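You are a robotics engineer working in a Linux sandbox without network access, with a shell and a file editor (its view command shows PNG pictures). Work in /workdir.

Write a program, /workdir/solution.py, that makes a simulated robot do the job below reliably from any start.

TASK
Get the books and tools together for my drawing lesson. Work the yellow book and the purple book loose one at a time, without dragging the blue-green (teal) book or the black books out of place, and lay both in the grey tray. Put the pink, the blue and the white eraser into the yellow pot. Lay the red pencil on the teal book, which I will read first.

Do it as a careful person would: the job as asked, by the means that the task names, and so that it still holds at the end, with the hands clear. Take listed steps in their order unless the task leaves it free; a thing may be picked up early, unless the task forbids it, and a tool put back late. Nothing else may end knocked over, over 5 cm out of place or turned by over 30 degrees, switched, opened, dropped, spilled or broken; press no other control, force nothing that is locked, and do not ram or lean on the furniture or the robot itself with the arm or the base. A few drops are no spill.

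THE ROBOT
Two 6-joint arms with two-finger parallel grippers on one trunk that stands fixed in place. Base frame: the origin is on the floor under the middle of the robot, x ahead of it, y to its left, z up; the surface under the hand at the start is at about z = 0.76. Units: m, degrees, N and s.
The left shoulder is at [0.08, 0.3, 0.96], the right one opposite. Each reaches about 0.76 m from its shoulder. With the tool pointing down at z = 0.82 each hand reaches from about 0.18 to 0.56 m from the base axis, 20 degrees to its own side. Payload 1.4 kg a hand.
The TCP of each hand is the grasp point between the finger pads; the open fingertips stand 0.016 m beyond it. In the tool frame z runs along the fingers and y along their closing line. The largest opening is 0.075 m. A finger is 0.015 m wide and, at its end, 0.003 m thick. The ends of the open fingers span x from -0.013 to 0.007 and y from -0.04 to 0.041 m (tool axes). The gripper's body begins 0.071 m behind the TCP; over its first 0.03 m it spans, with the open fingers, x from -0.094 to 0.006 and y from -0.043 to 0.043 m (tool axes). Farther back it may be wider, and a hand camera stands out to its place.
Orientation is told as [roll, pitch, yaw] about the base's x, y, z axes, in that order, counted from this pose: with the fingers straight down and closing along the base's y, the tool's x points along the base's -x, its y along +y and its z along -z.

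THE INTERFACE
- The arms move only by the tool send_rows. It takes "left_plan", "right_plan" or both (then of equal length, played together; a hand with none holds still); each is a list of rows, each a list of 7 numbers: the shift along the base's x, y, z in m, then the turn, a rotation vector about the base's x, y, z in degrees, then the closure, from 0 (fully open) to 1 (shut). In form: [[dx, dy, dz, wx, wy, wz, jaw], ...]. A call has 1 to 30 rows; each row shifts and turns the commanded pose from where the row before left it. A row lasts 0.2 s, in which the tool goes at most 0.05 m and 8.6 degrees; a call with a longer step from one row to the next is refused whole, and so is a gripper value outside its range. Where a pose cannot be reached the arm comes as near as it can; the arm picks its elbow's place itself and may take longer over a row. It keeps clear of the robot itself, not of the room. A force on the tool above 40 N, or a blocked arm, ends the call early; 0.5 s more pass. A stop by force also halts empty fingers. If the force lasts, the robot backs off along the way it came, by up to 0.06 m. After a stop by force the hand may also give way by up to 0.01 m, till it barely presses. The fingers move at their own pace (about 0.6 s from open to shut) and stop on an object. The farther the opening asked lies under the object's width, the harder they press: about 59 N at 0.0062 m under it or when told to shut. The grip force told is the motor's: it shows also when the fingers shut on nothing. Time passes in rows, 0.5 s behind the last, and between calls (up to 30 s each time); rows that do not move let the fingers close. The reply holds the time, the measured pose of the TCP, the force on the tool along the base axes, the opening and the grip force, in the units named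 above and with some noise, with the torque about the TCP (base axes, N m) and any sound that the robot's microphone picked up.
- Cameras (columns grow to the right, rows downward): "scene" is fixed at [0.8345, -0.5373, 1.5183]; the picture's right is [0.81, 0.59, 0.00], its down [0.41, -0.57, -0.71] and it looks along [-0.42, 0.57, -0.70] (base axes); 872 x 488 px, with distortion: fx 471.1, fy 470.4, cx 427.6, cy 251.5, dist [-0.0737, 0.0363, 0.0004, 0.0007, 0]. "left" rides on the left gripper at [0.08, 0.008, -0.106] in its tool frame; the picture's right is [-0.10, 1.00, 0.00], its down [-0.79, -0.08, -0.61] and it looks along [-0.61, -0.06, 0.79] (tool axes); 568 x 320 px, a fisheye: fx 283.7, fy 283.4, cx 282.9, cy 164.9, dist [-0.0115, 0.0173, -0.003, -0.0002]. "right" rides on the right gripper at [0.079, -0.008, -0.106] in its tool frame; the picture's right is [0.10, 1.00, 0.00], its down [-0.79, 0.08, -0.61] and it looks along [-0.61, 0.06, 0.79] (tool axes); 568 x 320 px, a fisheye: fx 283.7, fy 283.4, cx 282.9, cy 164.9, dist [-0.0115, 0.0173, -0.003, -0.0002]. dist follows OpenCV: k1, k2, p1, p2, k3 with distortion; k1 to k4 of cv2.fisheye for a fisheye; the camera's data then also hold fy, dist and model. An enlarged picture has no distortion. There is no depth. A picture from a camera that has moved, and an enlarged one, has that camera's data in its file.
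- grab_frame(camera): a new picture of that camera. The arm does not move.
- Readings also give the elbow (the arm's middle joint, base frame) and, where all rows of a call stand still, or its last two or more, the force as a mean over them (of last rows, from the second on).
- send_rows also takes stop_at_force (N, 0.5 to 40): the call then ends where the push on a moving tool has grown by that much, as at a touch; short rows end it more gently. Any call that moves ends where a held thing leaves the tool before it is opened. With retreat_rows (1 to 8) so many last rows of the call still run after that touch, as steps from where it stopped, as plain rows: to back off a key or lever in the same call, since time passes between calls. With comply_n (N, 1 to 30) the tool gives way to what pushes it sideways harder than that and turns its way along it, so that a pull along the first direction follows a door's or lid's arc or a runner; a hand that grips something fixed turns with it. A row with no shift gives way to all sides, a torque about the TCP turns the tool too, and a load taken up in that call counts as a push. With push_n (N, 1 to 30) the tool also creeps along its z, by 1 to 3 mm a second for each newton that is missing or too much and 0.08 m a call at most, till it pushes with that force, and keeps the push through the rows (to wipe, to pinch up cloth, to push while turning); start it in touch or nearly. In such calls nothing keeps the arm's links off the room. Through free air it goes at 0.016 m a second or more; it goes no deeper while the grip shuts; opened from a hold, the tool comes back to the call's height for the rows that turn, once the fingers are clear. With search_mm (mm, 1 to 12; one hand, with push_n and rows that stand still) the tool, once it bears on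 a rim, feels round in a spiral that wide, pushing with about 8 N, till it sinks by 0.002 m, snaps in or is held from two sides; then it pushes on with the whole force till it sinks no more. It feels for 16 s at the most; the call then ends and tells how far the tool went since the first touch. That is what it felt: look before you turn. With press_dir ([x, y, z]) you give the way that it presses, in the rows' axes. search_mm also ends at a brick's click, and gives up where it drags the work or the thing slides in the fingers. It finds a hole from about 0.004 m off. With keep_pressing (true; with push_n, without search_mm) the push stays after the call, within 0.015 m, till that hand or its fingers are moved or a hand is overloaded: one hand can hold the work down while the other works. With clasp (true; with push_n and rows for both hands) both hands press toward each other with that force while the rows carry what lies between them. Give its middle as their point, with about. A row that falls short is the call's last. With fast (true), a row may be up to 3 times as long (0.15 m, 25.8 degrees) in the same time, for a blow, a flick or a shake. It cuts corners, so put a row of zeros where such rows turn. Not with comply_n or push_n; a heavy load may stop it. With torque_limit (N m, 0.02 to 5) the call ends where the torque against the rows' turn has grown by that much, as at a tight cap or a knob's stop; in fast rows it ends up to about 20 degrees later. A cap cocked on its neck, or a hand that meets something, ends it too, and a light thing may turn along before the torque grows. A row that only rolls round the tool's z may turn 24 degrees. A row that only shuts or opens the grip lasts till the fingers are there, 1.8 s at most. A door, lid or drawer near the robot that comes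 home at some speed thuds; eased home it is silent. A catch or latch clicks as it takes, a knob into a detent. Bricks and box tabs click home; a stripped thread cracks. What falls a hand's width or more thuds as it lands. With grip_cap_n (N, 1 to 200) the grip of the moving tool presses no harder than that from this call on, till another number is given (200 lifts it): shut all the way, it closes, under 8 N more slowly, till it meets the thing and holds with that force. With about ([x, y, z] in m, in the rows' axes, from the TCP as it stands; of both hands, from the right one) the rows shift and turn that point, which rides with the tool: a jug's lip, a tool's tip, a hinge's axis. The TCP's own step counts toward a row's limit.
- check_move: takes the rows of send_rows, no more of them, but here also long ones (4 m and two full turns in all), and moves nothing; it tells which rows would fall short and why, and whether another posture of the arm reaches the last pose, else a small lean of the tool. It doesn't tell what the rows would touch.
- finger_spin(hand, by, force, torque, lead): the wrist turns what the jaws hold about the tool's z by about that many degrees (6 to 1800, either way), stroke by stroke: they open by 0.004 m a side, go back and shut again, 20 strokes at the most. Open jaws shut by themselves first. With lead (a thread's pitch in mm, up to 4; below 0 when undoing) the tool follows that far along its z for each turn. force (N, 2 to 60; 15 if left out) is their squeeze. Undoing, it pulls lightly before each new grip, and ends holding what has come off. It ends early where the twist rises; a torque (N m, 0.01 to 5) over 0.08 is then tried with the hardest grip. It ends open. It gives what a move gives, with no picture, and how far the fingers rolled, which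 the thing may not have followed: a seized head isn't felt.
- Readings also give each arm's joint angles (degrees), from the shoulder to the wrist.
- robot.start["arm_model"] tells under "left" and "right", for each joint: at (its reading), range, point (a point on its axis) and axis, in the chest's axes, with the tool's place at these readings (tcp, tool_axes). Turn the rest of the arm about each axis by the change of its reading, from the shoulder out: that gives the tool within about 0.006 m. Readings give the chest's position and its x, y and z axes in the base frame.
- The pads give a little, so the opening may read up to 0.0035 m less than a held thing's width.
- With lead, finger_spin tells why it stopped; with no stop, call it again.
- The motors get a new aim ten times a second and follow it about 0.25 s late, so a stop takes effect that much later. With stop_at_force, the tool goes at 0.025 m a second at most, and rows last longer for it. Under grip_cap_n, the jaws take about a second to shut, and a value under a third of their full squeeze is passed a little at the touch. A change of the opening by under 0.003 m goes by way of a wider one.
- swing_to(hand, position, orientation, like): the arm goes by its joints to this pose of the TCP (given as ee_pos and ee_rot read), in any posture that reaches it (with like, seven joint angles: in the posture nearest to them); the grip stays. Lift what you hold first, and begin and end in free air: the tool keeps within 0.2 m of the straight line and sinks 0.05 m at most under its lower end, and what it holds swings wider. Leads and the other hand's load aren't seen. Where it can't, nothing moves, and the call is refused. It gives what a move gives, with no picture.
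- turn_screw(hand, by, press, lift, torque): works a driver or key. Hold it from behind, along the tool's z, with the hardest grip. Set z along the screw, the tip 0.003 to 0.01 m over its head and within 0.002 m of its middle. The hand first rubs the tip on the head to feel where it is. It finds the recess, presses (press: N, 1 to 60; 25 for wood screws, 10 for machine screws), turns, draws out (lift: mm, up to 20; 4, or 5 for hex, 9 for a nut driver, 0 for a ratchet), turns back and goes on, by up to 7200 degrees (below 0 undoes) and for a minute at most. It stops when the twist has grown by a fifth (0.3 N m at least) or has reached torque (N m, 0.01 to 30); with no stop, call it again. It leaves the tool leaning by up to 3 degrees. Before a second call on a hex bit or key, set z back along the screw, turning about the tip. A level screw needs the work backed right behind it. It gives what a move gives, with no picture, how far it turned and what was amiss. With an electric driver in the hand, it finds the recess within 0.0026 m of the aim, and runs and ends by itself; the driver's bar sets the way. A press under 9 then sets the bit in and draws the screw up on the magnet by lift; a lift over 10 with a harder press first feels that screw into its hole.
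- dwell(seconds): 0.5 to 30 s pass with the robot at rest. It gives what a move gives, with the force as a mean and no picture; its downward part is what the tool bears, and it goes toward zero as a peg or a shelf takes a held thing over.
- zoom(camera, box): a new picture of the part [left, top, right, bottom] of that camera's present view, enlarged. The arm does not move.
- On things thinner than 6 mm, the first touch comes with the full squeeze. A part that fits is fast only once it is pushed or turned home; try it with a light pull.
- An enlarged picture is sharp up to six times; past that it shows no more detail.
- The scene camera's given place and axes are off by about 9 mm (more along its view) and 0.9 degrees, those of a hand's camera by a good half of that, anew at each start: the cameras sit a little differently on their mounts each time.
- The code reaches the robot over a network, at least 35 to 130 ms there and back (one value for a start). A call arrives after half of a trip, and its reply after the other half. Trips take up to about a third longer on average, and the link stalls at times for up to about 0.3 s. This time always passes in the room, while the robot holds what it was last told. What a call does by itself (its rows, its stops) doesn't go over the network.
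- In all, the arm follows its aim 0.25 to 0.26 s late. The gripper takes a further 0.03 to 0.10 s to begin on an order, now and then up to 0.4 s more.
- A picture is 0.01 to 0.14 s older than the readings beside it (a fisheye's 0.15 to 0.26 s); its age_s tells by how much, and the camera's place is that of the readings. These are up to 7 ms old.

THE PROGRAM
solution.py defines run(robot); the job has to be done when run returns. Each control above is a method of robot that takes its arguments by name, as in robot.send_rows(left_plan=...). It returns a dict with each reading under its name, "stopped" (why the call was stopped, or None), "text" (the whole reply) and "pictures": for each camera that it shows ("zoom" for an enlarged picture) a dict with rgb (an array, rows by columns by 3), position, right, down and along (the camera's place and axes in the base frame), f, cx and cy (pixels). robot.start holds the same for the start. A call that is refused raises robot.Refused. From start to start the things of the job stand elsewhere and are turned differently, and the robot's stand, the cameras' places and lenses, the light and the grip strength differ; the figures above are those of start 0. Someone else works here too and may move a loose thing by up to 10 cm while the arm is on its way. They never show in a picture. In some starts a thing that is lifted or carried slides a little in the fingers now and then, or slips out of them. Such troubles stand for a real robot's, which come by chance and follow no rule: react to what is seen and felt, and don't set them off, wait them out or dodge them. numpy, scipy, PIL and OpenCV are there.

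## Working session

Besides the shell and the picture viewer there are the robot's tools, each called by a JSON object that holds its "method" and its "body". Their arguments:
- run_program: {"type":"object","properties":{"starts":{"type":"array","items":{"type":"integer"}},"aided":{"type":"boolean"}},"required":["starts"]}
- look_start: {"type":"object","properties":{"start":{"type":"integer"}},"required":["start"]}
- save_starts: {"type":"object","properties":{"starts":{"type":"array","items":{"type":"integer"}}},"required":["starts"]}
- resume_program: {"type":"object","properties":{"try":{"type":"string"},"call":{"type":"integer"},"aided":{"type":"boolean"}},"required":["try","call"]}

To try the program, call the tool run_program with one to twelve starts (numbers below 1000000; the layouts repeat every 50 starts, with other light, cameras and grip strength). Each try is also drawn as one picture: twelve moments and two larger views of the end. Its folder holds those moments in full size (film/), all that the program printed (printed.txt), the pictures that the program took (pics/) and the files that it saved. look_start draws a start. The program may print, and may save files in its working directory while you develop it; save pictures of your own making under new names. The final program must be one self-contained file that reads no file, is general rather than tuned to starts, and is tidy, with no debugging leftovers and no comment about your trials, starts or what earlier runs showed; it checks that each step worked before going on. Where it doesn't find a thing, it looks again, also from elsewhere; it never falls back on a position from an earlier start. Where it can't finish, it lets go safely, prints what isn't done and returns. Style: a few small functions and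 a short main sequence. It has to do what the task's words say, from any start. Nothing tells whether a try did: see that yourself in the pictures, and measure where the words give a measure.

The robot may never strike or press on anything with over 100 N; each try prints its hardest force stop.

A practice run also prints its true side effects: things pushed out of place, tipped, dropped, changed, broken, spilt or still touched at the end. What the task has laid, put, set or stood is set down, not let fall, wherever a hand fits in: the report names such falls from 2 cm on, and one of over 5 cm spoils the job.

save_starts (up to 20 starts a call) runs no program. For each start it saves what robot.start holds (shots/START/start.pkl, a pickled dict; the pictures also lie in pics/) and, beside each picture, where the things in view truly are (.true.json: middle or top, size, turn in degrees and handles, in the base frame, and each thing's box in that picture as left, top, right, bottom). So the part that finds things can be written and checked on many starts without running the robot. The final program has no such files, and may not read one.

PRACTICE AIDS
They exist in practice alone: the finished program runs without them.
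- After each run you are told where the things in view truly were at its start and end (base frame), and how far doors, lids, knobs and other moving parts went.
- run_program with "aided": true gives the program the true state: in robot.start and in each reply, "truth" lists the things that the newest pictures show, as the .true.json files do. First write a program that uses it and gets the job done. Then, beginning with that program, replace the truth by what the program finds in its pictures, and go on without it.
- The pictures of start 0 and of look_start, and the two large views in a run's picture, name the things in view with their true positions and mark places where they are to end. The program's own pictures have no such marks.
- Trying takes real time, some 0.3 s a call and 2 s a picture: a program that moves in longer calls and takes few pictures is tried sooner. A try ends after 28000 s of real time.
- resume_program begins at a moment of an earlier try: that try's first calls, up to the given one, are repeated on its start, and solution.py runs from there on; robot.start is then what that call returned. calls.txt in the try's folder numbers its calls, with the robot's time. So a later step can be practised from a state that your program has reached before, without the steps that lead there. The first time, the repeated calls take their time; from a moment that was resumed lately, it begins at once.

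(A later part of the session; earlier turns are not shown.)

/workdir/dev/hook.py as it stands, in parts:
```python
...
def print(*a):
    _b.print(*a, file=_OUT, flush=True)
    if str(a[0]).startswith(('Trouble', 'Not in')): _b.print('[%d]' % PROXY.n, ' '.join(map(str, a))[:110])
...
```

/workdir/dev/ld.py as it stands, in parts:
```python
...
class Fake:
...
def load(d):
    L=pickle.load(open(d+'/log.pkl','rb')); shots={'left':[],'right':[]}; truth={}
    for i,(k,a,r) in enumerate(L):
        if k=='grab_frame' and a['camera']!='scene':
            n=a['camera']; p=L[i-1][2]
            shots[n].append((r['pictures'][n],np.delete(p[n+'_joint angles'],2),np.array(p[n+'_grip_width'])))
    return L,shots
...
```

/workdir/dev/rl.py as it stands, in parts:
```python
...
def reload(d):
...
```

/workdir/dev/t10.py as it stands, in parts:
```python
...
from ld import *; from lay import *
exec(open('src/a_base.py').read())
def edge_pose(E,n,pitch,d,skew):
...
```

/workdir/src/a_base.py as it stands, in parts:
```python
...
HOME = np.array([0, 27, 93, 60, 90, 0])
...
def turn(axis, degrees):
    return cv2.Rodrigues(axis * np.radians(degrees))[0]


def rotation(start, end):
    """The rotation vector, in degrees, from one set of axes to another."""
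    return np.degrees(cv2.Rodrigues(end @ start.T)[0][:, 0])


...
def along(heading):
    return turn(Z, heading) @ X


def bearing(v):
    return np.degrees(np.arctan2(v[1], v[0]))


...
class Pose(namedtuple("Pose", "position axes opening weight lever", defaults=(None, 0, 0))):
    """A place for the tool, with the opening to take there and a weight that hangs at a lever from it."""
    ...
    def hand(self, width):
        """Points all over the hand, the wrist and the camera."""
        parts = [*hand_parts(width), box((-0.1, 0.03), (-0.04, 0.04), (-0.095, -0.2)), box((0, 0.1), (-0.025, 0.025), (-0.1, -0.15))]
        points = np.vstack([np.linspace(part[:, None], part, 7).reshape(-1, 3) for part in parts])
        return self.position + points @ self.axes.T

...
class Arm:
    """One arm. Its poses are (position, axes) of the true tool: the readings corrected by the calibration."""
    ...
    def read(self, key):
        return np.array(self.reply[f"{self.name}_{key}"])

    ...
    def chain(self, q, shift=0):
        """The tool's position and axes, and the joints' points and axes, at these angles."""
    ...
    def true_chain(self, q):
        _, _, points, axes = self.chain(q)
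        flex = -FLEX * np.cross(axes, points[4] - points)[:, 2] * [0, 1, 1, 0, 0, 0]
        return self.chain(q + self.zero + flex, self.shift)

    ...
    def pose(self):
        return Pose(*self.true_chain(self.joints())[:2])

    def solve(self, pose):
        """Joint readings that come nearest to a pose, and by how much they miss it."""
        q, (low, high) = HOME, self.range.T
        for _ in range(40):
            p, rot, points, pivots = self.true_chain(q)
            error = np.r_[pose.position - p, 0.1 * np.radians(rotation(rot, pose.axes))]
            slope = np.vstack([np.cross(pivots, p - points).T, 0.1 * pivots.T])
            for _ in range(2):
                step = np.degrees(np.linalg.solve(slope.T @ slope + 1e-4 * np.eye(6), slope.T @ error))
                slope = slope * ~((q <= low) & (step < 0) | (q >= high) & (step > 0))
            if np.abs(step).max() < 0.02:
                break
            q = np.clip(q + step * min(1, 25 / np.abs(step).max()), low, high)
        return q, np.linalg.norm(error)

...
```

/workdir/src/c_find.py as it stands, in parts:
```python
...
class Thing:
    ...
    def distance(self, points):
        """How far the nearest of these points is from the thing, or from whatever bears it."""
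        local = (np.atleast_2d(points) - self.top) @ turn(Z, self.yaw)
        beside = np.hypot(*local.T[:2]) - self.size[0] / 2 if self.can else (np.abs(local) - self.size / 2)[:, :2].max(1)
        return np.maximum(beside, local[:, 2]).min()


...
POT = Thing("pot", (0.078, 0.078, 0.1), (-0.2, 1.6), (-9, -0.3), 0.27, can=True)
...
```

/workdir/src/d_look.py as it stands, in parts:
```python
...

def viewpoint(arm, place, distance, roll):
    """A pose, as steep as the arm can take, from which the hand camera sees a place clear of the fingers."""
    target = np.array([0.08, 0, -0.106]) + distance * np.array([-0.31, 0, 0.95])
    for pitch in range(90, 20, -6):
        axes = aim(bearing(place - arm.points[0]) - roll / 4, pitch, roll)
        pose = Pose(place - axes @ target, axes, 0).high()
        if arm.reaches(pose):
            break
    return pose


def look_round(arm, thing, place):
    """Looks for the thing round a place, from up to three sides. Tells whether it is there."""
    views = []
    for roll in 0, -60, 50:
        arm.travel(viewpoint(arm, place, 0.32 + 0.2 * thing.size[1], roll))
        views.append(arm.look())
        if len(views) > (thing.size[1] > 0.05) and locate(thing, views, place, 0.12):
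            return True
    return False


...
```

```bash
cd /workdir; cat src/e_books.py src/f_small.py src/g_main.py; cat dev/build.sh; ls dev runs
```

```text
# ---------------------------------------------------------------- books

BOOK_WEIGHT = 9  # N
THICKNESS = 0.034
TRAY_FLOOR = TABLE + 0.004
PINCH, GRASP = 0.016, 0.038  # how deep the fingers go over an edge


class Edge(namedtuple("Edge", "middle heading span skew")):
    """A book's edge: its middle, the heading and the distance to the opposite edge, and the hand's skew to that heading."""

    def hold(self, depth, pitch, slope=0, opening=None, share=0):
        """The hand at this edge, with the book raised by it to a slope and a share of its weight in the hand."""
        frame = turn(Z, self.heading) @ turn(Y, pitch)
        axes = frame @ aim(self.skew, 0, -90)
        inward = depth * frame[:, 0] - TIP * axes[:, 2]
        edge = self.middle + Z * self.span * np.sin(np.radians(slope))
        return Pose(edge + inward, axes, opening, share * BOOK_WEIGHT, (share == 1) * self.span / 2 * frame[:, 0] - inward)


def edge_of(book, side, skew):
    """The book's long (side 1) or short (side 0) edge that faces the right arm."""
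    heading = wrap(book.yaw + 90 * side - 30, 180) + 30
    return Edge(book.top - Z * THICKNESS / 2 - along(heading) * book.size[side] / 2, heading, book.size[side], skew)


def take_edge(arm, edge, depth, pitch):
    arm.travel(edge.hold(-0.04, pitch, opening=0.062))
    arm.settle(edge.hold(-0.012, pitch), edge.hold(depth, pitch), step=0.008)
    snap("at edge")  #DBG
    if not 0.029 < arm.grip(0) < 0.042:
        raise Failed("the fingers did not close on the book")


def slide_book(arm, edge, goal, depth):
    """Lifts the book a little by an edge, moves that edge to the goal and lets go."""
    take_edge(arm, edge, depth, 8)
    arm.go(edge.hold(depth, 8, 4, share=0.45), goal.hold(depth, 8, 4, share=0.45), goal.hold(depth, 8), step=0.01)
    snap("slid")  #DBG
    arm.grip(0.062)
    arm.go(goal.hold(-0.04, 8), step=0.015)
    snap("let go")  #DBG


def draw_by_cover(arm, book, shift):
    """Moves a book that offers no edge, with the fingertips pressed on its cover."""
    axes = aim(bearing(book.top - arm.points[0]), 50)
    start = Pose(book.top + 0.015 * unit(shift) - TIP * axes[:, 2], axes, 0)
    end = start.moved(shift + 0.03 * unit(shift))
    arm.travel(start.moved(0.03 * Z))
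    arm.go(start, step=0.01)
    arm.go(start._replace(weight=-12), end._replace(weight=-12), end, end.moved(0.03 * Z), step=0.02)
    snap("drawn")  #DBG


def work_loose(left, right, book, below):
    """Draws the book out over the pile, and turns it if the tray needs that. Tells the edge to carry it by."""
    endwise = abs(wrap(TRAY.yaw, 180)) < 45
    for _ in range(7):
        find(left, book)
        spine = edge_of(book, 1, 20)
        if spine.middle[2] < TABLE + 0.07:
            raise Failed(f"the {book.name} lies too low to get a finger under it")
        if book.origin is None:
            book.origin, below.yaw = spine, book.yaw
            below.top = book.top + PINCH * along(spine.heading) - Z * THICKNESS
        pile, frame = book.origin, turn(Z, book.origin.heading)
        inward, leftward, _ = (spine.middle - pile.middle) @ frame
        if inward > 0.004:
            park(right)
            draw_by_cover(left, book, pile.middle - spine.middle)
            continue
        park(left)
        spine = spine._replace(skew=np.clip(20 - spine.heading, 5, 35))
        if endwise and spine.heading < pile.heading - 18 and leftward < -0.008:
            return edge_of(book, 0, 5)
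        if inward > -0.02:
            slide_book(right, spine, spine._replace(middle=pile.middle + frame @ [-0.036, 0, 0], heading=pile.heading), PINCH)
        elif endwise:
            turned = Edge(pile.middle + frame @ [-0.02, -0.024, 0], pile.heading - 30, pile.span, 30)
            slide_book(right, spine._replace(skew=30), turned, 0.03)
        else:
            return spine
    raise Failed(f"the {book.name} does not come loose")


def lay_in_tray(arm, edge, floor):
    """Carries the book over, rests its far edge in the tray and lets it down along the lower finger."""
    take_edge(arm, edge, GRASP, 12)
    heading = wrap(TRAY.yaw, 90)
    bed = edge._replace(middle=np.r_[TRAY.top[:2], floor] - (edge.span / 2 - 0.025) * along(heading), heading=heading)
    slope = np.degrees(np.arcsin(0.095 / edge.span))

    def lowered(depth, pitch, height, share, shut=False):
        slope = np.degrees(np.arcsin(height / edge.span))
        gape = np.radians(pitch - slope)
        opening = min(OPEN, (THICKNESS + GRASP * np.sin(gape)) / np.cos(gape))
        pose = bed.hold(depth, pitch, slope, 0 if shut else opening, share)
        return pose.moved(pose.axes[:, 1] * np.sign(pose.axes[2, 1]) * opening / 2)

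    arm.go(edge.hold(GRASP, 12, 6, share=0.25), edge.hold(GRASP, 12, 12, share=0.45), edge.hold(GRASP, 12, 12, share=1).moved(0.035 * Z),
           bed.hold(GRASP, 20, share=1).moved(Z * (edge.middle[2] + 0.05 - floor)),
           lowered(GRASP, slope, 0.095, 1, True), lowered(GRASP, slope, 0.095, 0.5, True), step=0.028, at_once=True)
    snap("down")  #DBG
    for stage in (GRASP, 42, 0.08, 0.5), (GRASP, 48, 0.065, 0.5), (GRASP, 52, 0.045, 0.5), (0.015, 55, 0.026, 0.4), (0, 57, 0.016, 0.2), (-0.02, 57, 0.016, 0):
        arm.go(lowered(*stage), step=0.006)
    snap("lowered")  #DBG
    arm.go(lowered(-0.02, 57, 0.1, 0), step=0.02)
    snap("out")  #DBG


def book_to_tray(arms, book, below, floor):
    left, right = arms
    find(right, TRAY)
    if TRAY.distance(book.top - Z) > 0:
        lay_in_tray(right, work_loose(left, right, book, below), floor)
        book.top = np.r_[TRAY.top[:2], floor + THICKNESS]
    find(right, book)
    if book.juts_from(TRAY) > 0.01:
        raise Failed(f"the {book.name} does not lie within the tray")


# ---------------------------------------------------------------- erasers and pencil

PADS = np.array([-0.002, 0, 0.01])  # where the fingers hold a small thing
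SPARE = 0.018  # how much wider than a small thing the fingers open
GENTLE = 20  # N


class Grasp(namedtuple("Grasp", "spot yaw lean tilt width")):
    """The hand on a thing that lies at a spot. It leans about the line that it closes along, and tilts across that."""

    def pose(self):
        axes = turn(along(self.yaw), self.tilt) @ aim(self.yaw, 90 - self.lean)
        pose = Pose(self.spot - axes @ PADS, axes)
        return pose.moved(Z * (self.spot[2] + 0.002 - pose.hand(self.width)[:, 2].min()))

    def above(self, height=0.06):
        pose = self.pose()
        return pose.moved(height / 2 * (Z - pose.axes[:, 2]))

    def room(self, thing):
        points = self.pose().hand(self.width + SPARE)
        return min((other.distance(points) for other in thing.others(self.spot[2])), default=1)


def best_grasp(choices, thing):
    """Of these costs, arms and grasps: the arm and grasp within reach that are cheap, upright and have room."""
    for _, arm, grasp in sorted(choices, key=lambda c: c[0] + abs(c[2].tilt) + 3000 * max(0, 0.012 - c[2].room(thing))):
        poses = grasp.above(), grasp.pose()
        if grasp.room(thing) > -0.005 and arm.reaches(*poses) and arm.clears_body(*poses):
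            print("   grasp", arm.name, grasp.spot, np.round(grasp[1:], 3), "room %.3f" % grasp.room(thing))  #DBG
            return arm, grasp
    raise Failed(f"there is no room or reach for the {thing.name}")


def ways_to_take(arms, taker, thing):
    spot = thing.top - Z * thing.size[2]
    for arm, skew, flip, lean, tilt in product(arms, (0, 18, -18, 90), (0, 180), range(-20, 41, 10), (0, 8, -8, 16, -16)):
        width = thing.size[int(skew < 90)]
        if skew < 90 or (width < 0.065 and width * abs(tilt) < 0.4):
            cost = 0.3 * abs(lean + 10) + 14 * (skew != 0) + 12 * (skew == 90) + 25 * (arm is not taker)
            yield cost, arm, Grasp(spot, thing.yaw + skew + flip, lean, tilt, width)


def check_hold(arm, thing, grasp):
    if not thing.size[2] - 0.004 < arm.read("grip_width") < grasp.width + 0.008:
        raise Failed(f"the {thing.name} is not in the fingers")


def pick_up(arm, thing, grasp):
    """Takes the thing, after a last look from just above it."""
    arm.travel(grasp.above()._replace(opening=min(OPEN, grasp.width + SPARE)))
    top, yaw = thing.top, thing.yaw
    found = locate(thing, [arm.look()], top, 0.025)
    if not found or np.linalg.norm(thing.top - top) > 0.008 + thing.size[0] / 8 or abs(wrap(thing.yaw - yaw, 180)) > 15:
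        raise Failed(f"the {thing.name} has moved")
    grasp = grasp._replace(spot=grasp.spot + thing.top - top, yaw=grasp.yaw + wrap(thing.yaw - yaw, 180))
    arm.touch_down(grasp.above(0.022), grasp.pose())
    snap("down %s" % ((grasp.pose().position - arm.pose().position) * 1000).round())  #DBG
    arm.taken = thing, grasp
    arm.grip(0, GENTLE)
    arm.go(grasp.above(), step=0.015)
    snap("picked")  #DBG
    check_hold(arm, thing, grasp)


def carry(arm, thing, pose):
    """Takes the thing to a pose, no higher than need be. Should it slip out, it is to be sought under the hand."""
    try:
        arm.travel(pose, max(other.top[2] for other in thing.others(TABLE)) + 0.04)
    finally:
        thing.top = np.r_[arm.pose().position[:2], TABLE + thing.size[2]]


def set_down(arm, thing, grasp):
    carry(arm, thing, grasp.above())
    arm.touch_down(grasp.above(0.022), grasp.pose())
    check_hold(arm, thing, grasp)
    snap("set %s" % ((grasp.pose().position - arm.pose().position) * 1000).round())  #DBG
    arm.grip(min(OPEN, grasp.width + 0.012))
    arm.go(grasp.above(), step=0.012)
    snap("left it")  #DBG
    thing.top = grasp.spot + Z * thing.size[2]


def fetch(arms, taker, thing):
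    """Gets the thing into the taker's hand, held by its width. If need be, it is first moved to a free spot."""
    for _ in range(3):
        find(taker, thing)
        arm, grasp = best_grasp(ways_to_take(arms, taker, thing), thing)
        if arm is not taker:
            park(taker)
        pick_up(arm, thing, grasp)
        if arm is taker and grasp.width == thing.size[1]:
            return grasp
        others = thing.others(TABLE)
        nearest = min(grasp.spot[0], *(other.top[0] for other in others))
        spots = box(np.add(nearest, (0.01, 0.04, 0.07)), np.linspace(-0.08, 0.08, 5), [TABLE])
        ways = [(-2000 * min(other.distance(spot) for other in others), arm, grasp._replace(spot=spot, yaw=yaw)) for spot in spots for yaw in range(0, 360, 30)]
        set_down(arm, thing, best_grasp(ways, thing)[1])
        if arm is not taker:
            park(arm)
    raise Failed(f"the {thing.name} cannot be taken")


def over_pot(arm, eraser):
    """Brings the eraser over the pot, and looks at the rim from there. Tells the pose with the eraser in the rim."""
    for _ in range(3):
        top, axes = POT.top, aim(bearing(POT.top - arm.points[0]), 71)
        carry(arm, eraser, Pose(top + 0.045 * Z - axes @ PADS, axes))
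        if not locate(POT, [arm.look()], top, 0.03):
            find(arm, POT)
        elif np.linalg.norm(POT.top - top) < 0.012:
            return Pose((POT.top + top) / 2 - axes @ PADS, axes)
    raise Failed("the pot's rim is not to be seen")


def eraser_to_pot(arms, eraser):
    """Dips the eraser into the pot, lower end first and as deep as the fingers go, and lets go of it there."""
    arm = arms[1]
    find(arm, POT)
    if POT.distance(eraser.top) < 0 and not look_round(arm, eraser, eraser.top):
        return  # it slipped out over the pot, and lies nowhere round it
    grasp = fetch(arms, arm, eraser)
    rim = over_pot(arm, eraser)
    aside = 0.016 * np.sin(np.radians(19 - grasp.lean)) * along(bearing(rim.axes[:, 2]))
    arm.settle(*(rim.moved(shift) for shift in (0.03 * Z + aside, 0.008 * Z + aside, -0.005 * Z, -0.032 * Z)), step=0.006, within=0.008)
    snap("deep %s" % ((rim.position - arm.pose().position) * 1000).round())  #DBG
    view = arm.look()
    print("   wall", POT.likeness(cv2.getRectSubPix(view.rgb, (15, 15), view.pixels(POT.top - 0.08 * Z))).mean())  #DBG
    if POT.likeness(cv2.getRectSubPix(view.rgb, (15, 15), view.pixels(POT.top - 0.08 * Z))).mean() < 0:
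        raise Failed("the fingers are not in the pot")
    check_hold(arm, eraser, grasp)
    arm.grip(arm.read("grip_width") + 0.006)
    if arm.grip(0, GENTLE) > 0.005:
        raise Failed(f"the {eraser.name} did not go down into the pot")
    arm.go(rim.moved(0.04 * Z), step=0.01)
    snap("out")  #DBG


def pencil_to_book(arms):
    arm = arms[0]
    park(arms[1])
    find(arm, TEAL)
    grasp = fetch(arms, arm, PENCIL)
    spot = TEAL.top - 0.015 * X
    ways = [(0, arm, grasp._replace(spot=spot, yaw=TEAL.yaw + skew + flip, tilt=tilt))
            for skew, flip, tilt in product((0, 30, -30, 60, -60), (0, 180), range(-40, 41, 8))]
    set_down(arm, PENCIL, best_grasp(ways, PENCIL)[1])
    find(arm, PENCIL)
    if PENCIL.juts_from(TEAL) > 0.01:
        raise Failed("the pencil does not lie on the teal book")


# ---------------------------------------------------------------- the job

def let_go(arm):
    """Frees the hand, setting down what it holds."""
    if arm.holds() and arm.taken:
        set_down(arm, *arm.taken)
    elif arm.holds():
        arm.grip(OPEN)


def withdraw(arm):
    """Backs the hand out of whatever it is at, and takes it out of the way."""
    pose = arm.pose()
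    if pose.axes[2, 2] > -0.7:
        arm.go(pose.moved(-0.07 * pose.axes[:, 2]), step=0.015)
    park(arm)


def attempt(arms, step, *details):
    """Tries a step up to five times. Tells whether it worked."""
    troubles = Failed, arms[0].robot.Refused
    for _ in range(5):
        try:
            if any(arm.holds() for arm in arms):
                raise Failed("a hand is not free")
            step(arms, *details)
            return True
        except troubles as trouble:
            print("Trouble:", trouble)
            snap("trouble")  #DBG
        for arm, clear_up in product(arms, (let_go, withdraw)):
            with suppress(*troubles):
                clear_up(arm)
    return False


def stand_clear(arms):
    for arm in arms:
        park(arm)


def run(robot):
    arms = Arm(robot, "left"), Arm(robot, "right")
    done = dict.fromkeys([YELLOW, PURPLE, *ERASERS, PENCIL], False)
    if attempt(arms, get_bearings):
        done[YELLOW] = attempt(arms, book_to_tray, YELLOW, PURPLE, TRAY_FLOOR)
        done[PURPLE] = done[YELLOW] and attempt(arms, book_to_tray, PURPLE, TEAL, TRAY_FLOOR + THICKNESS)
        for eraser in ERASERS:
            done[eraser] = attempt(arms, eraser_to_pot, eraser)
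        done[PENCIL] = done[PURPLE] and attempt(arms, pencil_to_book)
    attempt(arms, stand_clear)
    undone = [thing.name for thing in done if not done[thing]]
    print("Not in its place:", ", ".join(undone) or "nothing")
#!/bin/sh
# build.sh [final | extra files...]
cd /workdir
if [ "$1" = final ]; then cat src/*.py | grep -v '#DBG' > solution.py; else cat src/*.py "$@" dev/hook.py > solution.py; fi
python -c "import ast;ast.parse(open('solution.py').read())" && wc -l solution.py
dev:
ba.py
ba2.py
build.sh
cal.pkl
chk.py
det.py
ex1.py
ex2.py
ex3.py
ex4.py
ex5.py
ex6.py
ex7.py
ex8.py
ex9.py
exlib.py
exlib2.py
fitk.py
hook.py
lag.py
lay.py
ld.py
lib.py
main_small.py
mkresume.py
mont.py
moves.py
ov.py
reach.py
reach2.py
rl.py
snap.py
sum.py
t1.py
t10.py
t11.py
t12.py
t13.py
t14.py
t15.py
t16.py
t17.py
t18.py
t2.py
t3.py
t4.py
t5.py
t6.py
t7.py
t8.py
t9.py
tab.py
truecam.py
v1.py
zm.py

runs:
002_start1
004_start2
005_start2
006_start5
007_start5
008_start5
009_start5
010_start5
011_start11
011_start21
011_start6
012_start0
012_start11
012_start12
012_start2
012_start22
012_start28
012_start3
012_start38
012_start39
012_start4
012_start7
012_start8
013_start5
014_start22
014_start8
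015_start0
016_start11
016_start22
016_start8
017_start11
017_start33
018_start11
019_start11
019_start2
019_start28
019_start33
020_start11
021_start11
022_start11
022_start21
022_start28
022_start3
022_start34
022_start7
023_start3
023_start62
023_start7
023_start80
023_start82
023_start86
023_start87
023_start88
```

```bash
cd /workdir; cat dev/hook.py dev/det.py dev/chk.py dev/rl.py dev/moves.py; python dev/det.py runs/023_start82 186 200
```

```text
# ======================= dev logging =======================
import pickle as _pk, traceback as _tb, time as _tm
np.set_printoptions(precision=3, suppress=True, linewidth=200)
import builtins as _b
_OUT = open('out.txt', 'w')
def print(*a):
    _b.print(*a, file=_OUT, flush=True)
    if str(a[0]).startswith(('Trouble', 'Not in')): _b.print('[%d]' % PROXY.n, ' '.join(map(str, a))[:110])
LOG = []; TRUTH = {}; SHOWN = {}; SNAPS = []
SNAP = globals().get('SNAP', 0)
_NM = {'tray': 'drawing tray', 'pot': 'pencil pot', 'pink eraser': 'big eraser', 'blue eraser': 'small eraser', 'white eraser': 'eraser', 'red pencil': 'two B pencil'}
def _truth(r):
    T = r.get('truth', []); books = [t for t in T if t['name'] == 'book' and t['size'][2] > .23]
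    for t in T:
        for k, v in _NM.items():
            if t['name'] == v: TRUTH[k] = t
        if t['name'] == 'book' and t['size'][2] < .225 and t['centre'][2] > .83: TRUTH['teal book'] = t
    if len(books) == 2 and 'yellow book' not in TRUTH: TRUTH['purple book'], TRUTH['yellow book'] = sorted(books, key=lambda t: t['centre'][2])
    elif len(books) == 2:
        d = lambda t, k: np.linalg.norm(np.subtract(t['centre'], TRUTH[k]['centre']))
        if min(d(books[0], 'yellow book'), d(books[1], 'purple book')) > min(d(books[1], 'yellow book'), d(books[0], 'purple book')): books.reverse()
        TRUTH['yellow book'], TRUTH['purple book'] = books
class _Proxy:
    def __init__(s, r): s._r = r; s.start = r.start; s.Refused = r.Refused; LOG.append(('start', {}, r.start)); s.n = 0; s.last = r.start; _truth(r.start); SHOWN.update(TRUTH); s.hand = 'right'
    def __getattr__(s, k):
        def f(**a):
            if s.n > 600: raise SystemExit('dev cap')
            r = getattr(s._r, k)(**a); LOG.append((k, a, r)); s.n += 1; _truth(r)
            if 'left_ee_pos' in r: s.last = r
            if k == 'send_rows': s.hand = 'left' if 'left_plan' in a else 'right'; s.rows = len(a[s.hand + '_plan'])
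            odd = [l[:200] for l in r['text'].split('\n') if not l.startswith(('left_', 'right_', 'chest', 't:', 'stops so', 'taken', 'zoom', 'grip')) and 'allow' not in l and 'times; it has' not in l]
            if odd and k != 'zoom' and (k != 'check_move' or 'short' in r['text']): print('  !', s.n, k, odd)
            return r
        return f
def note(**a): LOG.append(('note', a, {}))
def seen(thing, score, top, n):
    t = TRUTH.get(thing.name); ok = score > thing.least; p = thing.top if ok else top
    note(seen=(thing.name, score, p, thing.yaw), n=n)
    print('   [%d] %s %s %.2f' % (PROXY.n, 'seen' if ok else 'NOT SEEN', thing.name + ' SIDE' * (n < 0), score), p, round(thing.yaw, 1), '' if t is None else 'err %s' % ((p - np.r_[t['centre'][:2], t['foot_top_z'][1]]) * 1000).round())
def snap(label, picture=True):
    r = PROXY.last; h = PROXY.hand; o = '   [%d] %s rows %d w %.4f f %s' % (PROXY.n, label, PROXY.rows, r[h + '_grip_width'], r[h + '_contact_force'])
    if SNAP and picture:
        v = View(PROXY.start['pictures']['scene']); p = np.array(r[h + '_ee_pos']); u = v.pixels(p); k = int(SNAP * 470 / np.linalg.norm(p - v.position))
        x, y = int(np.clip(u[0], k, 871 - k)), int(np.clip(u[1], k * .75, 487 - k * .75))
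        im = PROXY.zoom(camera='scene', box=[x - k, y - int(k * .75), x + k, y + int(k * .75)])['pictures']['zoom']['rgb']
        im = cv2.resize((255 * (im[..., ::-1] / 255.) ** .6).astype('uint8'), (360, 270), interpolation=cv2.INTER_AREA); cv2.putText(im, '%d %s' % (PROXY.n, label[:12]), (3, 14), 0, .5, (0, 255, 0), 1); SNAPS.append(im)
    for k, t in TRUTH.items():
        if k in SHOWN and np.abs(np.subtract(t['centre'], SHOWN[k]['centre'])).max() > .0015: o += ' | %s %s %s' % (k, t['centre'], t['foot_top_z']); SHOWN[k] = t
        SHOWN.setdefault(k, t)
    print(o)
_run = run
def run(robot):
    global PROXY
    PROXY = _Proxy(robot)
    try: _run(PROXY)
    finally:
        _pk.dump(LOG, open('log.pkl', 'wb')); print('cpu', round(_tm.process_time()))
        for n in range(0, len(SNAPS), 20):
            ims = SNAPS[n:n + 20]; ims += [ims[0] * 0] * (-len(ims) % 5); cv2.imwrite('snaps%d.png' % (n // 20), np.vstack([np.hstack(ims[i:i + 5]) for i in range(0, len(ims), 5)]))
# det.py run lo hi : per call command / measure / force
import sys,pickle,numpy as np
np.set_printoptions(precision=1,suppress=True,linewidth=220)
exec(open('dev/rl.py').read())
d=sys.argv[1];lo,hi=int(sys.argv[2]),int(sys.argv[3])
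L=pickle.load(open(d+'/log.pkl','rb')); A={n:Arm(Fake(L[0][2]),n) for n in('left','right')}
for k,a,r in L:
    if k=='note' and 'cal' in a: n,z,m,s=a['cal'];A[n].zero,A[n].mount,A[n].shift=z,m,s
np.set_printoptions(precision=1,suppress=True,linewidth=220)
i=-1
for k,a,r in L:
    if k=='note':
        if lo<=i<=hi:
            if 'settle' in a: print('        settle err',a['settle'][0]*1000,'trim',a['settle'][1]*1000)
            if 'command' in a: h,q=a['command'];print('        cmd',A[h].chain(q)[0]*1000)
        continue
    i+=1
    if lo<=i<=hi:
        if k=='send_rows':
            h='left' if 'left_plan' in a else 'right';P=np.array(a[h+'_plan']);q=np.delete(r[h+'_joint angles'],2)
            print(i,h,len(P),'sum',P[:,:3].sum(0)*1000,'meas',np.array(r[h+'_ee_pos'])*1000,'chain',A[h].chain(q)[0]*1000,'true',A[h].true_chain(q)[0]*1000,'f',r[h+'_contact_force'],r['stopped'] or '',{x:y for x,y in a.items() if 'plan' not in x})
        else: print(i,k)
# final state + unintended motions from aided logs
import sys,pickle,numpy as np
for d in sys.argv[1:]:
    L=[l for l in pickle.load(open(d+'/log.pkl','rb')) if l[0]!='note'];last={};ref={};ev=[];F=[]
    for i,(k,a,r) in enumerate(L):
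        for t in r.get('truth',[]):
            n=t['name']
            if n=='book':
                if t['size'][2]>.23: continue
                n='book%.2f'%t['centre'][2]
            if n=='colour pencil': continue
            last[n]=t;ref.setdefault(n,t['centre']);m=np.subtract(t['centre'],ref[n])
            if np.abs(m).max()>.0025:
                ref[n]=t['centre']
                if 'eraser' not in n and n!='two B pencil': ev.append('%d %s %s'%(i,n[-4:],(m*1000).round().astype(int).tolist()))
        if k=='send_rows':
            h='left' if 'left_plan' in a else 'right';F.append((round(np.linalg.norm(r[h+'_contact_force'])),i))
    P=np.array(last['pencil pot']['centre'])
    print(d[5:],'erasers',[(round(np.linalg.norm((last[n]['centre']-P)[:2])*1000),last[n]['foot_top_z'][1]) for n in('big eraser','small eraser','eraser')],'F',sorted(F)[-2:],'; '.join(ev))
# reload a run: arms with calibration, views by call number
import glob,time,os
def seen(*a): pass
def note(**a): pass
exec(''.join(l for f in sorted(glob.glob('src/*.py')) for l in open(f) if '#DBG' not in l))
exec(open('dev/ld.py').read())
_NM = {'tray': 'drawing tray', 'pot': 'pencil pot', 'pink eraser': 'big eraser', 'blue eraser': 'small eraser', 'white eraser': 'eraser', 'red pencil': 'two B pencil'}
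def reload(d):
    L=pickle.load(open(d+'/log.pkl','rb')); A={n:Arm(Fake(L[0][2]),n) for n in('left','right')}
    for k,a,r in L:
        if k=='note' and 'cal' in a: n,z,m,s=a['cal'];A[n].zero,A[n].mount,A[n].shift=z,m,s
    V={};T={};TT={};S=[];i=-1;last=None
    for k,a,r in L:
        if k=='note':
            if 'seen' in a:S.append((i,*a['seen']))
            continue
        i+=1
        for t in r.get('truth',[]):
            for kk,v in _NM.items():
                if t['name']==v:T[kk]=t
        if k=='grab_frame' and a['camera']!='scene':
            n=a['camera'];q=np.delete(last[n+'_joint angles'],2);V[i]=A[n].view(r['pictures'][n],q,np.array(last[n+'_grip_width']));TT[i]=dict(T);V[i].arm=A[n];V[i].q=q;V[i].width=last[n+'_grip_width']
        if 'left_ee_pos' in r:last=r
    return A,V,TT,S
import sys,pickle,numpy as np
L=[l for l in pickle.load(open(sys.argv[1]+'/log.pkl','rb')) if l[0]!='note']; last={}
lo,hi=(int(sys.argv[2]),int(sys.argv[3])) if len(sys.argv)>3 else (0,9999)
for i,(k,a,r) in enumerate(L):
    o=''
    for t in r.get('truth',[]):
        S=last.setdefault(t['name'],[])
        if not any(np.abs(np.subtract(t['centre'],c)).max()<.0015 for c in S):
            if S and (t['name']!='book' or len(S)>=5): o+=' %s %s %s'%(t['name'],t['centre'],t.get('foot_top_z'))
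            S.append(t['centre'])
    if lo<=i<=hi and (o or len(sys.argv)>4): print(i,k,r.get('t'),'L',r.get('left_ee_pos'),'R',r.get('right_ee_pos'),r.get('right_ee_rot'),r.get('right_grip_width'),o)
186 dwell
187 grab_frame
188 right 6 sum [  2.4  -2.5 -37.8] meas [285.4   3.9 803.1] chain [285.5   3.7 803. ] true [290.   -4.1 804.2] f [-0.6, -0.6, 2.2]  {}
        cmd [286.9  -0.3 799.2]
        settle err [ 1.4 -4.  -3.6] trim [0. 0. 0.]
189 right 3 sum [ 1.2 -3.2 -2.9] meas [287.1  -0.2 799.7] chain [287.1   0.  799.3] true [291.5  -7.7 800.6] f [0.5, 0.9, 1.3]  {}
        cmd [288.1  -3.5 796.3]
        settle err [-0.1 -0.3  0. ] trim [ 1.1 -3.2 -2.9]
190 right 6 sum [  1.9  -1.5 -25.9] meas [287.8  -0.8 781.8] chain [288.   -0.9 782. ] true [292.4  -8.7 783.4] f [-3.5, -0.3, 7.6]  {}
        cmd [290.   -4.9 770.4]
191 right 3 sum [-0.  -0.   8.6] meas [287.9  -1.  782.3] chain [287.8  -1.1 782. ] true [292.2  -8.9 783.4] f [-2.0, 0.1, 3.7]  {}
        cmd [290.  -5. 779.]
192 right 2 sum [0. 0. 0.] meas [289.4  -2.4 782.4] chain [289.9  -2.3 782.5] true [294.2 -10.1 783.9] f [-0.1, 0.3, -0.6]  {'grip_cap_n': 20}
        cmd [290.  -5. 779.]
193 right 6 sum [-6.5  7.2 58. ] meas [281.7  -0.3 831.8] chain [281.6  -0.4 831.6] true [286.2  -8.  833. ] f [-0.5, -3.9, -1.9]  {}
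        cmd [283.5   2.3 837. ]
194 right 30 sum [-48.5 -48.   80. ] meas [233.3 -45.7 916.2] chain [233.5 -45.5 916. ] true [237.  -46.9 920.6] f [-1.2, -0.7, -0.7]  {}
        cmd [235.  -45.7 916.9]
195 right 30 sum [ 65.4 -60.8   1. ] meas [ 299.1 -106.1  916.3] chain [ 298.9 -106.1  916.1] true [ 299.8 -109.7  916.5] f [3.0, 2.1, 0.5]  {}
        cmd [ 300.4 -106.5  917.9]
196 right 3 sum [ 2.3 -0.8 -4.3] meas [ 301.3 -106.7  912.8] chain [ 301.6 -106.6  912.8] true [ 302.5 -110.2  913. ] f [2.1, 1.7, 0.9]  {}
        cmd [ 302.7 -107.3  913.6]
197 dwell
198 grab_frame
199 right 6 sum [ -3.8 -27.5  -0.2] meas [ 296.7 -134.6  913. ] chain [ 296.7 -134.7  912.9] true [ 297.3 -137.9  913.3] f [3.0, 1.7, 0.8]  {}
        cmd [ 299.  -134.9  913.5]
200 dwell
```

```bash
cd /workdir; cat > dev/clr.py <<'E'
# clr.py run call : clearance of hand model to pot along the commanded rows
import sys,pickle,numpy as np
exec(open('dev/rl.py').read())
np.set_printoptions(precision=3,suppress=True,linewidth=220)
d=sys.argv[1];c=int(sys.argv[2])
L=pickle.load(open(d+'/log.pkl','rb')); A={n:Arm(Fake(L[0][2]),n) for n in('left','right')}
for k,a,r in L:
    if k=='note' and 'cal' in a: n,z,m,s=a['cal'];A[n].zero,A[n].mount,A[n].shift=z,m,s
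i=-1;cmd={};T={}
for k,a,r in L:
    if k=='note':
        if 'command' in a: cmd[a['command'][0]]=a['command'][1]
        continue
    i+=1
    if i==c: break
    for t in r.get('truth',[]): T[t['name']]=t
h='left' if 'left_plan' in a else 'right';arm=A[h]
POT.top=np.r_[T['pencil pot']['centre'][:2],.86];print(POT.top,[t for t in r['truth'] if t['name']=='pencil pot'])
p,R=arm.chain(cmd[h])[:2];q=cmd[h].copy()
for row in a[h+'_plan']:
    p=p+row[:3];R=turn(np.array(row[3:6]),1)@R
    for _ in range(20):
        pp,RR,pts,ax=arm.chain(q);e=np.r_[p-pp,.1*np.radians(rotation(RR,R))];J=np.vstack([np.cross(ax,pp-pts).T,.1*ax.T]);q=q+np.degrees(np.linalg.solve(J.T@J+1e-6*np.eye(6),J.T@e))
    P=Pose(*arm.true_chain(q)[:2]);H=P.hand(.02);dd=[POT.distance(x) for x in H];j=np.argmin(dd)
    print(P.position,q.round(),'%.3f'%dd[j],(H[j]-P.position)@P.axes)
E
python dev/clr.py runs/023_start82 194; python dev/moves.py runs/023_start82 180 200; grep -n "\[1[6-9][0-9]\]\|grasp" runs/023_start82/out.txt | head -30
```

```text
[ 0.306 -0.11   0.86 ] [{'name': 'pencil pot', 'centre': [0.301, -0.14, 0.81], 'size': [0.082, 0.082, 0.1], 'yaw': 32.0, 'tilt': 0, 'foot_top_z': [0.76, 0.86]}]
[ 0.288 -0.009  0.838] [  65.   27.  108.   47.  102. -113.] 0.035 [ 0.008  0.036 -0.044]
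[ 0.289 -0.015  0.837] [  64.   27.  108.   47.  101. -109.] 0.029 [ 0.008  0.036 -0.044]
[ 0.288 -0.024  0.837] [  63.   27.  108.   48.   99. -102.] 0.023 [ 0.008  0.032 -0.032]
[ 0.287 -0.033  0.836] [ 61.  27. 107.  49.  98. -96.] 0.017 [ 0.008  0.032 -0.032]
[ 0.285 -0.042  0.836] [ 60.  27. 107.  50.  96. -90.] 0.014 [ 0.008  0.032 -0.032]
[ 0.282 -0.05   0.836] [ 59.  27. 107.  51.  94. -84.] 0.012 [0.007 0.018 0.002]
[ 0.279 -0.058  0.836] [ 58.  27. 107.  52.  93. -77.] 0.009 [0.007 0.013 0.014]
[ 0.274 -0.065  0.837] [ 57.  27. 107.  53.  91. -71.] 0.009 [ 0.007 -0.01   0.014]
[ 0.27  -0.071  0.838] [ 56.  27. 106.  54.  90. -65.] 0.005 [ 0.007 -0.013  0.014]
[ 0.265 -0.077  0.839] [ 54.  27. 106.  55.  88. -59.] 0.000 [ 0.007 -0.022 -0.009]
[ 0.259 -0.081  0.84 ] [ 53.  27. 106.  55.  86. -52.] -0.004 [ 0.007 -0.027 -0.021]
[ 0.254 -0.085  0.842] [ 52.  27. 106.  56.  85. -46.] -0.004 [ 0.007 -0.022 -0.009]
[ 0.248 -0.088  0.845] [ 51.  27. 106.  57.  83. -40.] -0.002 [ 0.007 -0.022 -0.009]
[ 0.243 -0.09   0.848] [ 50.  27. 105.  58.  81. -34.] 0.001 [ 0.001 -0.027 -0.021]
[ 0.237 -0.091  0.851] [ 49.  27. 105.  59.  80. -27.] 0.003 [-0.011 -0.027 -0.02 ]
[ 0.232 -0.091  0.854] [ 48.  27. 105.  60.  78. -21.] 0.005 [-0.011 -0.027 -0.02 ]
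[ 0.228 -0.091  0.858] [ 46.  27. 105.  61.  77. -15.] 0.007 [-0.018 -0.027 -0.02 ]
[ 0.224 -0.09   0.862] [ 45.  27. 104.  62.  75.  -9.] 0.010 [-0.018 -0.027 -0.02 ]
[ 0.22  -0.087  0.867] [ 44.  27. 104.  63.  73.  -3.] 0.013 [-0.018 -0.027 -0.02 ]
[ 0.217 -0.085  0.872] [ 43.  27. 104.  64.  72.   4.] 0.017 [-0.018 -0.027 -0.02 ]
[ 0.216 -0.082  0.877] [ 42.  27. 104.  65.  70.  10.] 0.019 [-0.036 -0.013 -0.02 ]
[ 0.214 -0.078  0.882] [ 41.  27. 104.  66.  69.  16.] 0.022 [-0.036 -0.013 -0.02 ]
[ 0.214 -0.074  0.887] [ 39.  27. 103.  66.  67.  22.] 0.026 [-0.036 -0.013 -0.02 ]
[ 0.215 -0.07   0.892] [ 38.  27. 103.  67.  65.  29.] 0.030 [-0.036 -0.013 -0.02 ]
[ 0.217 -0.066  0.897] [ 37.  27. 103.  68.  64.  35.] 0.031 [-0.026 -0.013 -0.009]
[ 0.219 -0.062  0.903] [ 36.  27. 103.  69.  62.  41.] 0.034 [-0.026 -0.013 -0.009]
[ 0.223 -0.057  0.908] [ 35.  27. 103.  70.  61.  47.] 0.039 [-0.026 -0.013 -0.009]
[ 0.227 -0.054  0.912] [ 34.  27. 102.  71.  59.  54.] 0.043 [-0.026  0.013 -0.009]
[ 0.233 -0.05   0.917] [ 32.  27. 102.  72.  57.  60.] 0.044 [-0.094  0.046 -0.066]
[ 0.239 -0.047  0.921] [ 31.  27. 102.  73.  56.  66.] 0.044 [-0.094  0.046 -0.066]
192 send_rows 364.2 L [0.1966, 0.5225, 0.9879] R [0.2894, -0.0024, 0.7824] [5.7, 10.9, 180.0] 0.0232  big eraser [0.295, -0.013, 0.767] [0.76, 0.773]
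193 send_rows 366.2 L [0.1966, 0.5225, 0.9879] R [0.2817, -0.0003, 0.8318] [7.3, 10.1, -179.3] 0.0232  big eraser [0.288, -0.011, 0.816] [0.808, 0.823]
194 send_rows 373.1 L [0.1966, 0.5226, 0.988] R [0.2333, -0.0457, 0.9162] [-9.8, 38.3, -44.4] 0.0232  big eraser [0.229, -0.045, 0.904] [0.882, 0.926] pencil pot [0.301, -0.14, 0.81] [0.76, 0.86]
195 send_rows 379.7 L [0.1966, 0.5226, 0.988] R [0.2991, -0.1061, 0.9163] [1.4, -19.7, 36.2] 0.0232  big eraser [0.303, -0.109, 0.901] [0.88, 0.922]
196 send_rows 380.9 L [0.1966, 0.5226, 0.988] R [0.3013, -0.1067, 0.9128] [-0.4, -20.4, 38.5] 0.0232  big eraser [0.305, -0.11, 0.898] [0.876, 0.92]
199 send_rows 384.6 L [0.1966, 0.5226, 0.988] R [0.2967, -0.1346, 0.913] [-0.5, -20.7, 35.1] 0.0232  big eraser [0.3, -0.137, 0.898] [0.876, 0.92]
32:   [164] seen pot 0.60 [ 0.306 -0.109  0.86 ] 0 err [0. 1. 0.]
33:   [167] seen pink eraser 0.90 [ 0.377 -0.027  0.773] -1.3 err [-1.  3.  0.]
34:   grasp right [ 0.377 -0.027  0.76 ] [-1.273 10.    -8.     0.023] room 0.015
35:   [171] NOT SEEN pink eraser SIDE 0.16 [ 0.394 -0.005  0.783] -1.3 err [100.  10.  10.]
37:   [171] trouble rows 14 w 0.0409 f [0.3, -0.4, 1.9] | pink eraser [0.294, -0.015, 0.766] [0.76, 0.773]
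38:   [179] seen pot 0.62 [ 0.308 -0.108  0.86 ] 0 err [2. 2. 0.]
39:   [182] seen pink eraser 0.69 [ 0.294 -0.011  0.773] 178.3 err [0. 4. 0.]
41:   grasp right [ 0.294 -0.011  0.76 ] [178.254 -10.      8.      0.023] room 0.018
42:   [187] seen pink eraser 0.86 [ 0.293 -0.011  0.773] 178.3 err [-1.  4.  0.]
43:   [190] touch 4 4.5 rows 6 w 0.0409 f [-3.5, -0.3, 7.6]
44:   [191] down [ 1. -1. -4.] rows 3 w 0.0412 f [-2.0, 0.1, 3.7]
45:   [193] picked rows 6 w 0.0232 f [-0.5, -3.9, -1.9] | pink eraser [0.288, -0.011, 0.816] [0.808, 0.823]
46:   [198] seen pot 0.33 [ 0.304 -0.135  0.86 ] 0 err [3. 5. 0.]
53:   grasp right [ 0.285 -0.238  0.76 ] [335.176 -10.      0.      0.018] room 0.018
64:   grasp right [ 0.402 -0.225  0.76 ] [399.143  40.      0.      0.042] room 0.012
69:   grasp right [ 0.367 -0.04   0.76 ] [330.     40.      0.      0.042] room 0.017
74:   grasp right [ 0.363 -0.038  0.76 ] [63.662  0.     0.     0.02 ] room 0.016
85:   grasp left [0.311 0.058 0.76 ] [350.48  -10.      0.      0.008] room 0.024
91:   grasp left [0.545 0.176 0.862] [ 90.284 -10.      0.      0.008] room 1.000
```

```bash
cd /workdir; cat > dev/t19.py <<'E'
import sys,pickle,numpy as np
exec(open('dev/rl.py').read())
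np.set_printoptions(precision=3,suppress=True,linewidth=220)
A,V,TT,S=reload('runs/023_start82');arm=A['right'];print(arm.range)
rng=np.random.default_rng(0);n=bad=other=0
while n<1500:
    q=rng.uniform(*arm.range.T);q[0]=rng.uniform(-60,80);P=Pose(*arm.true_chain(q)[:2])
    if not(.77<P.position[2]<1.15 and P.position[0]>.18 and P.axes[2,2]<-.1 and P.axes[:,2]@along(q[0])>-.45): continue
    n+=1;s,e=arm.solve(P)
    if e>.001: bad+=1; bad<8 and print('miss',q.round(),s.round(),round(e,3))
    elif np.abs(s-q).max()>5: other+=1; other<8 and print('other',q.round(),s.round())
print(n,bad,other)
E
python dev/t19.py
python - <<'E'
import re
p='src/a_base.py';s=open(p).read()
s=s.replace("q, (low, high) = HOME, self.range.T","q, (low, high) = np.r_[bearing(pose.position - self.points[0]), HOME[1:]], self.range.T")
open(p,'w').write(s)
E
python dev/t19.py
```

```text
[[-146.  171.]
 [ -86.  116.]
 [  36.  173.]
 [ -86.   86.]
 [   4.  176.]
 [-116.  116.]]
other [ 76. -83. 154.  83. 169. -81.] [ 75. -86. 155.  79. 168. -88.]
miss [ 78.  54. 165.  20. 163. -69.] [-115.  109.  173.  -41.    4.  -12.] 0.017
miss [  61.   46.   68.    8.   74. -116.] [ 45. 103.  36.  86.   4. 116.] 0.343
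other [ 67. -74. 128.  51. 125.  50.] [ -6. -74. 128.  51.  54.  30.]
miss [-58.  62.  98. -61. 116. 100.] [ -43.  111.   36.   86.  176. -116.] 0.282
other [   1.  -85.  143.   55.  113. -105.] [ 25. -82. 142.  62. 134. -91.]
miss [  64.   12.  124.  -18.   71. -104.] [ 44.  65.  48.  86.   4. 116.] 0.136
miss [-55.  39. 112.  75.   9.  98.] [ -52.   42.  153.  -86.    4. -116.] 0.079
miss [ 39.  64.  71. -28.  19. -93.] [ 33.  81.  36.  86.   4. 116.] 0.141
miss [ 46. -82. 139.  39. 131.  30.] [ 22. -83. 139.  38. 106.  27.] 0.001
1500 9 3
[[-146.  171.]
 [ -86.  116.]
 [  36.  173.]
 [ -86.   86.]
 [   4.  176.]
 [-116.  116.]]
miss [ 76. -83. 154.  83. 169. -81.] [  53.  -86.  154.   57.  153. -116.] 0.017
miss [-12.  19. 160.  35.  40. 108.] [  81.  -86.  173.   57.   98. -116.] 0.084
miss [ 78.  54. 165.  20. 163. -69.] [-115.  109.  173.  -41.    4.  -12.] 0.017
miss [-44. -23. 148.  85.   7. 102.] [ -39.  -71.  173.  -18.    4. -116.] 0.037
miss [-29.  17. 163.  49.  20.  86.] [  72.  -86.  173.   42.  112. -116.] 0.077
other [ 67. -74. 128.  51. 125.  50.] [ 25. -74. 129.  48.  84.  38.]
miss [-23. -10. 161.  79.  20.  97.] [  14.  -86.  173.   25.   33. -116.] 0.061
miss [-50.   8. 173.  43.  14.  86.] [122. -86. 173.  86. 158. -53.] 0.043
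other [   1.  -85.  143.   55.  113. -105.] [ 14. -84. 142.  58. 125. -98.]
other [ 46. -82. 139.  39. 131.  30.] [ 27. -82. 139.  38. 112.  28.]
other [-47. -76. 146.  79.  11.  49.] [-46. -78. 147.  75.  12.  55.]
1500 9 4
```

```bash
cd /workdir; python - <<'E'
p='src/d_look.py';s=open(p).read()
s=s.replace('''def viewpoint(arm, place, distance, roll):
    """A pose, as steep as the arm can take, from which the hand camera sees a place clear of the fingers."""
    target = np.array([0.08, 0, -0.106]) + distance * np.array([-0.31, 0, 0.95])
''','''def viewpoint(arm, place, width, roll):
    """A pose, as steep as the arm can take, from which the hand camera sees a thing this wide past the fingers."""
    target = np.array([-0.015, 0, 0.2]) + width * np.array([-0.3, 0, 0.19])
''')
s=s.replace("viewpoint(arm, place, 0.32 + 0.2 * thing.size[1], roll)","viewpoint(arm, place, thing.size[1], roll)")
open(p,'w').write(s)
E
dev/build.sh
```

```text
976 solution.py
```

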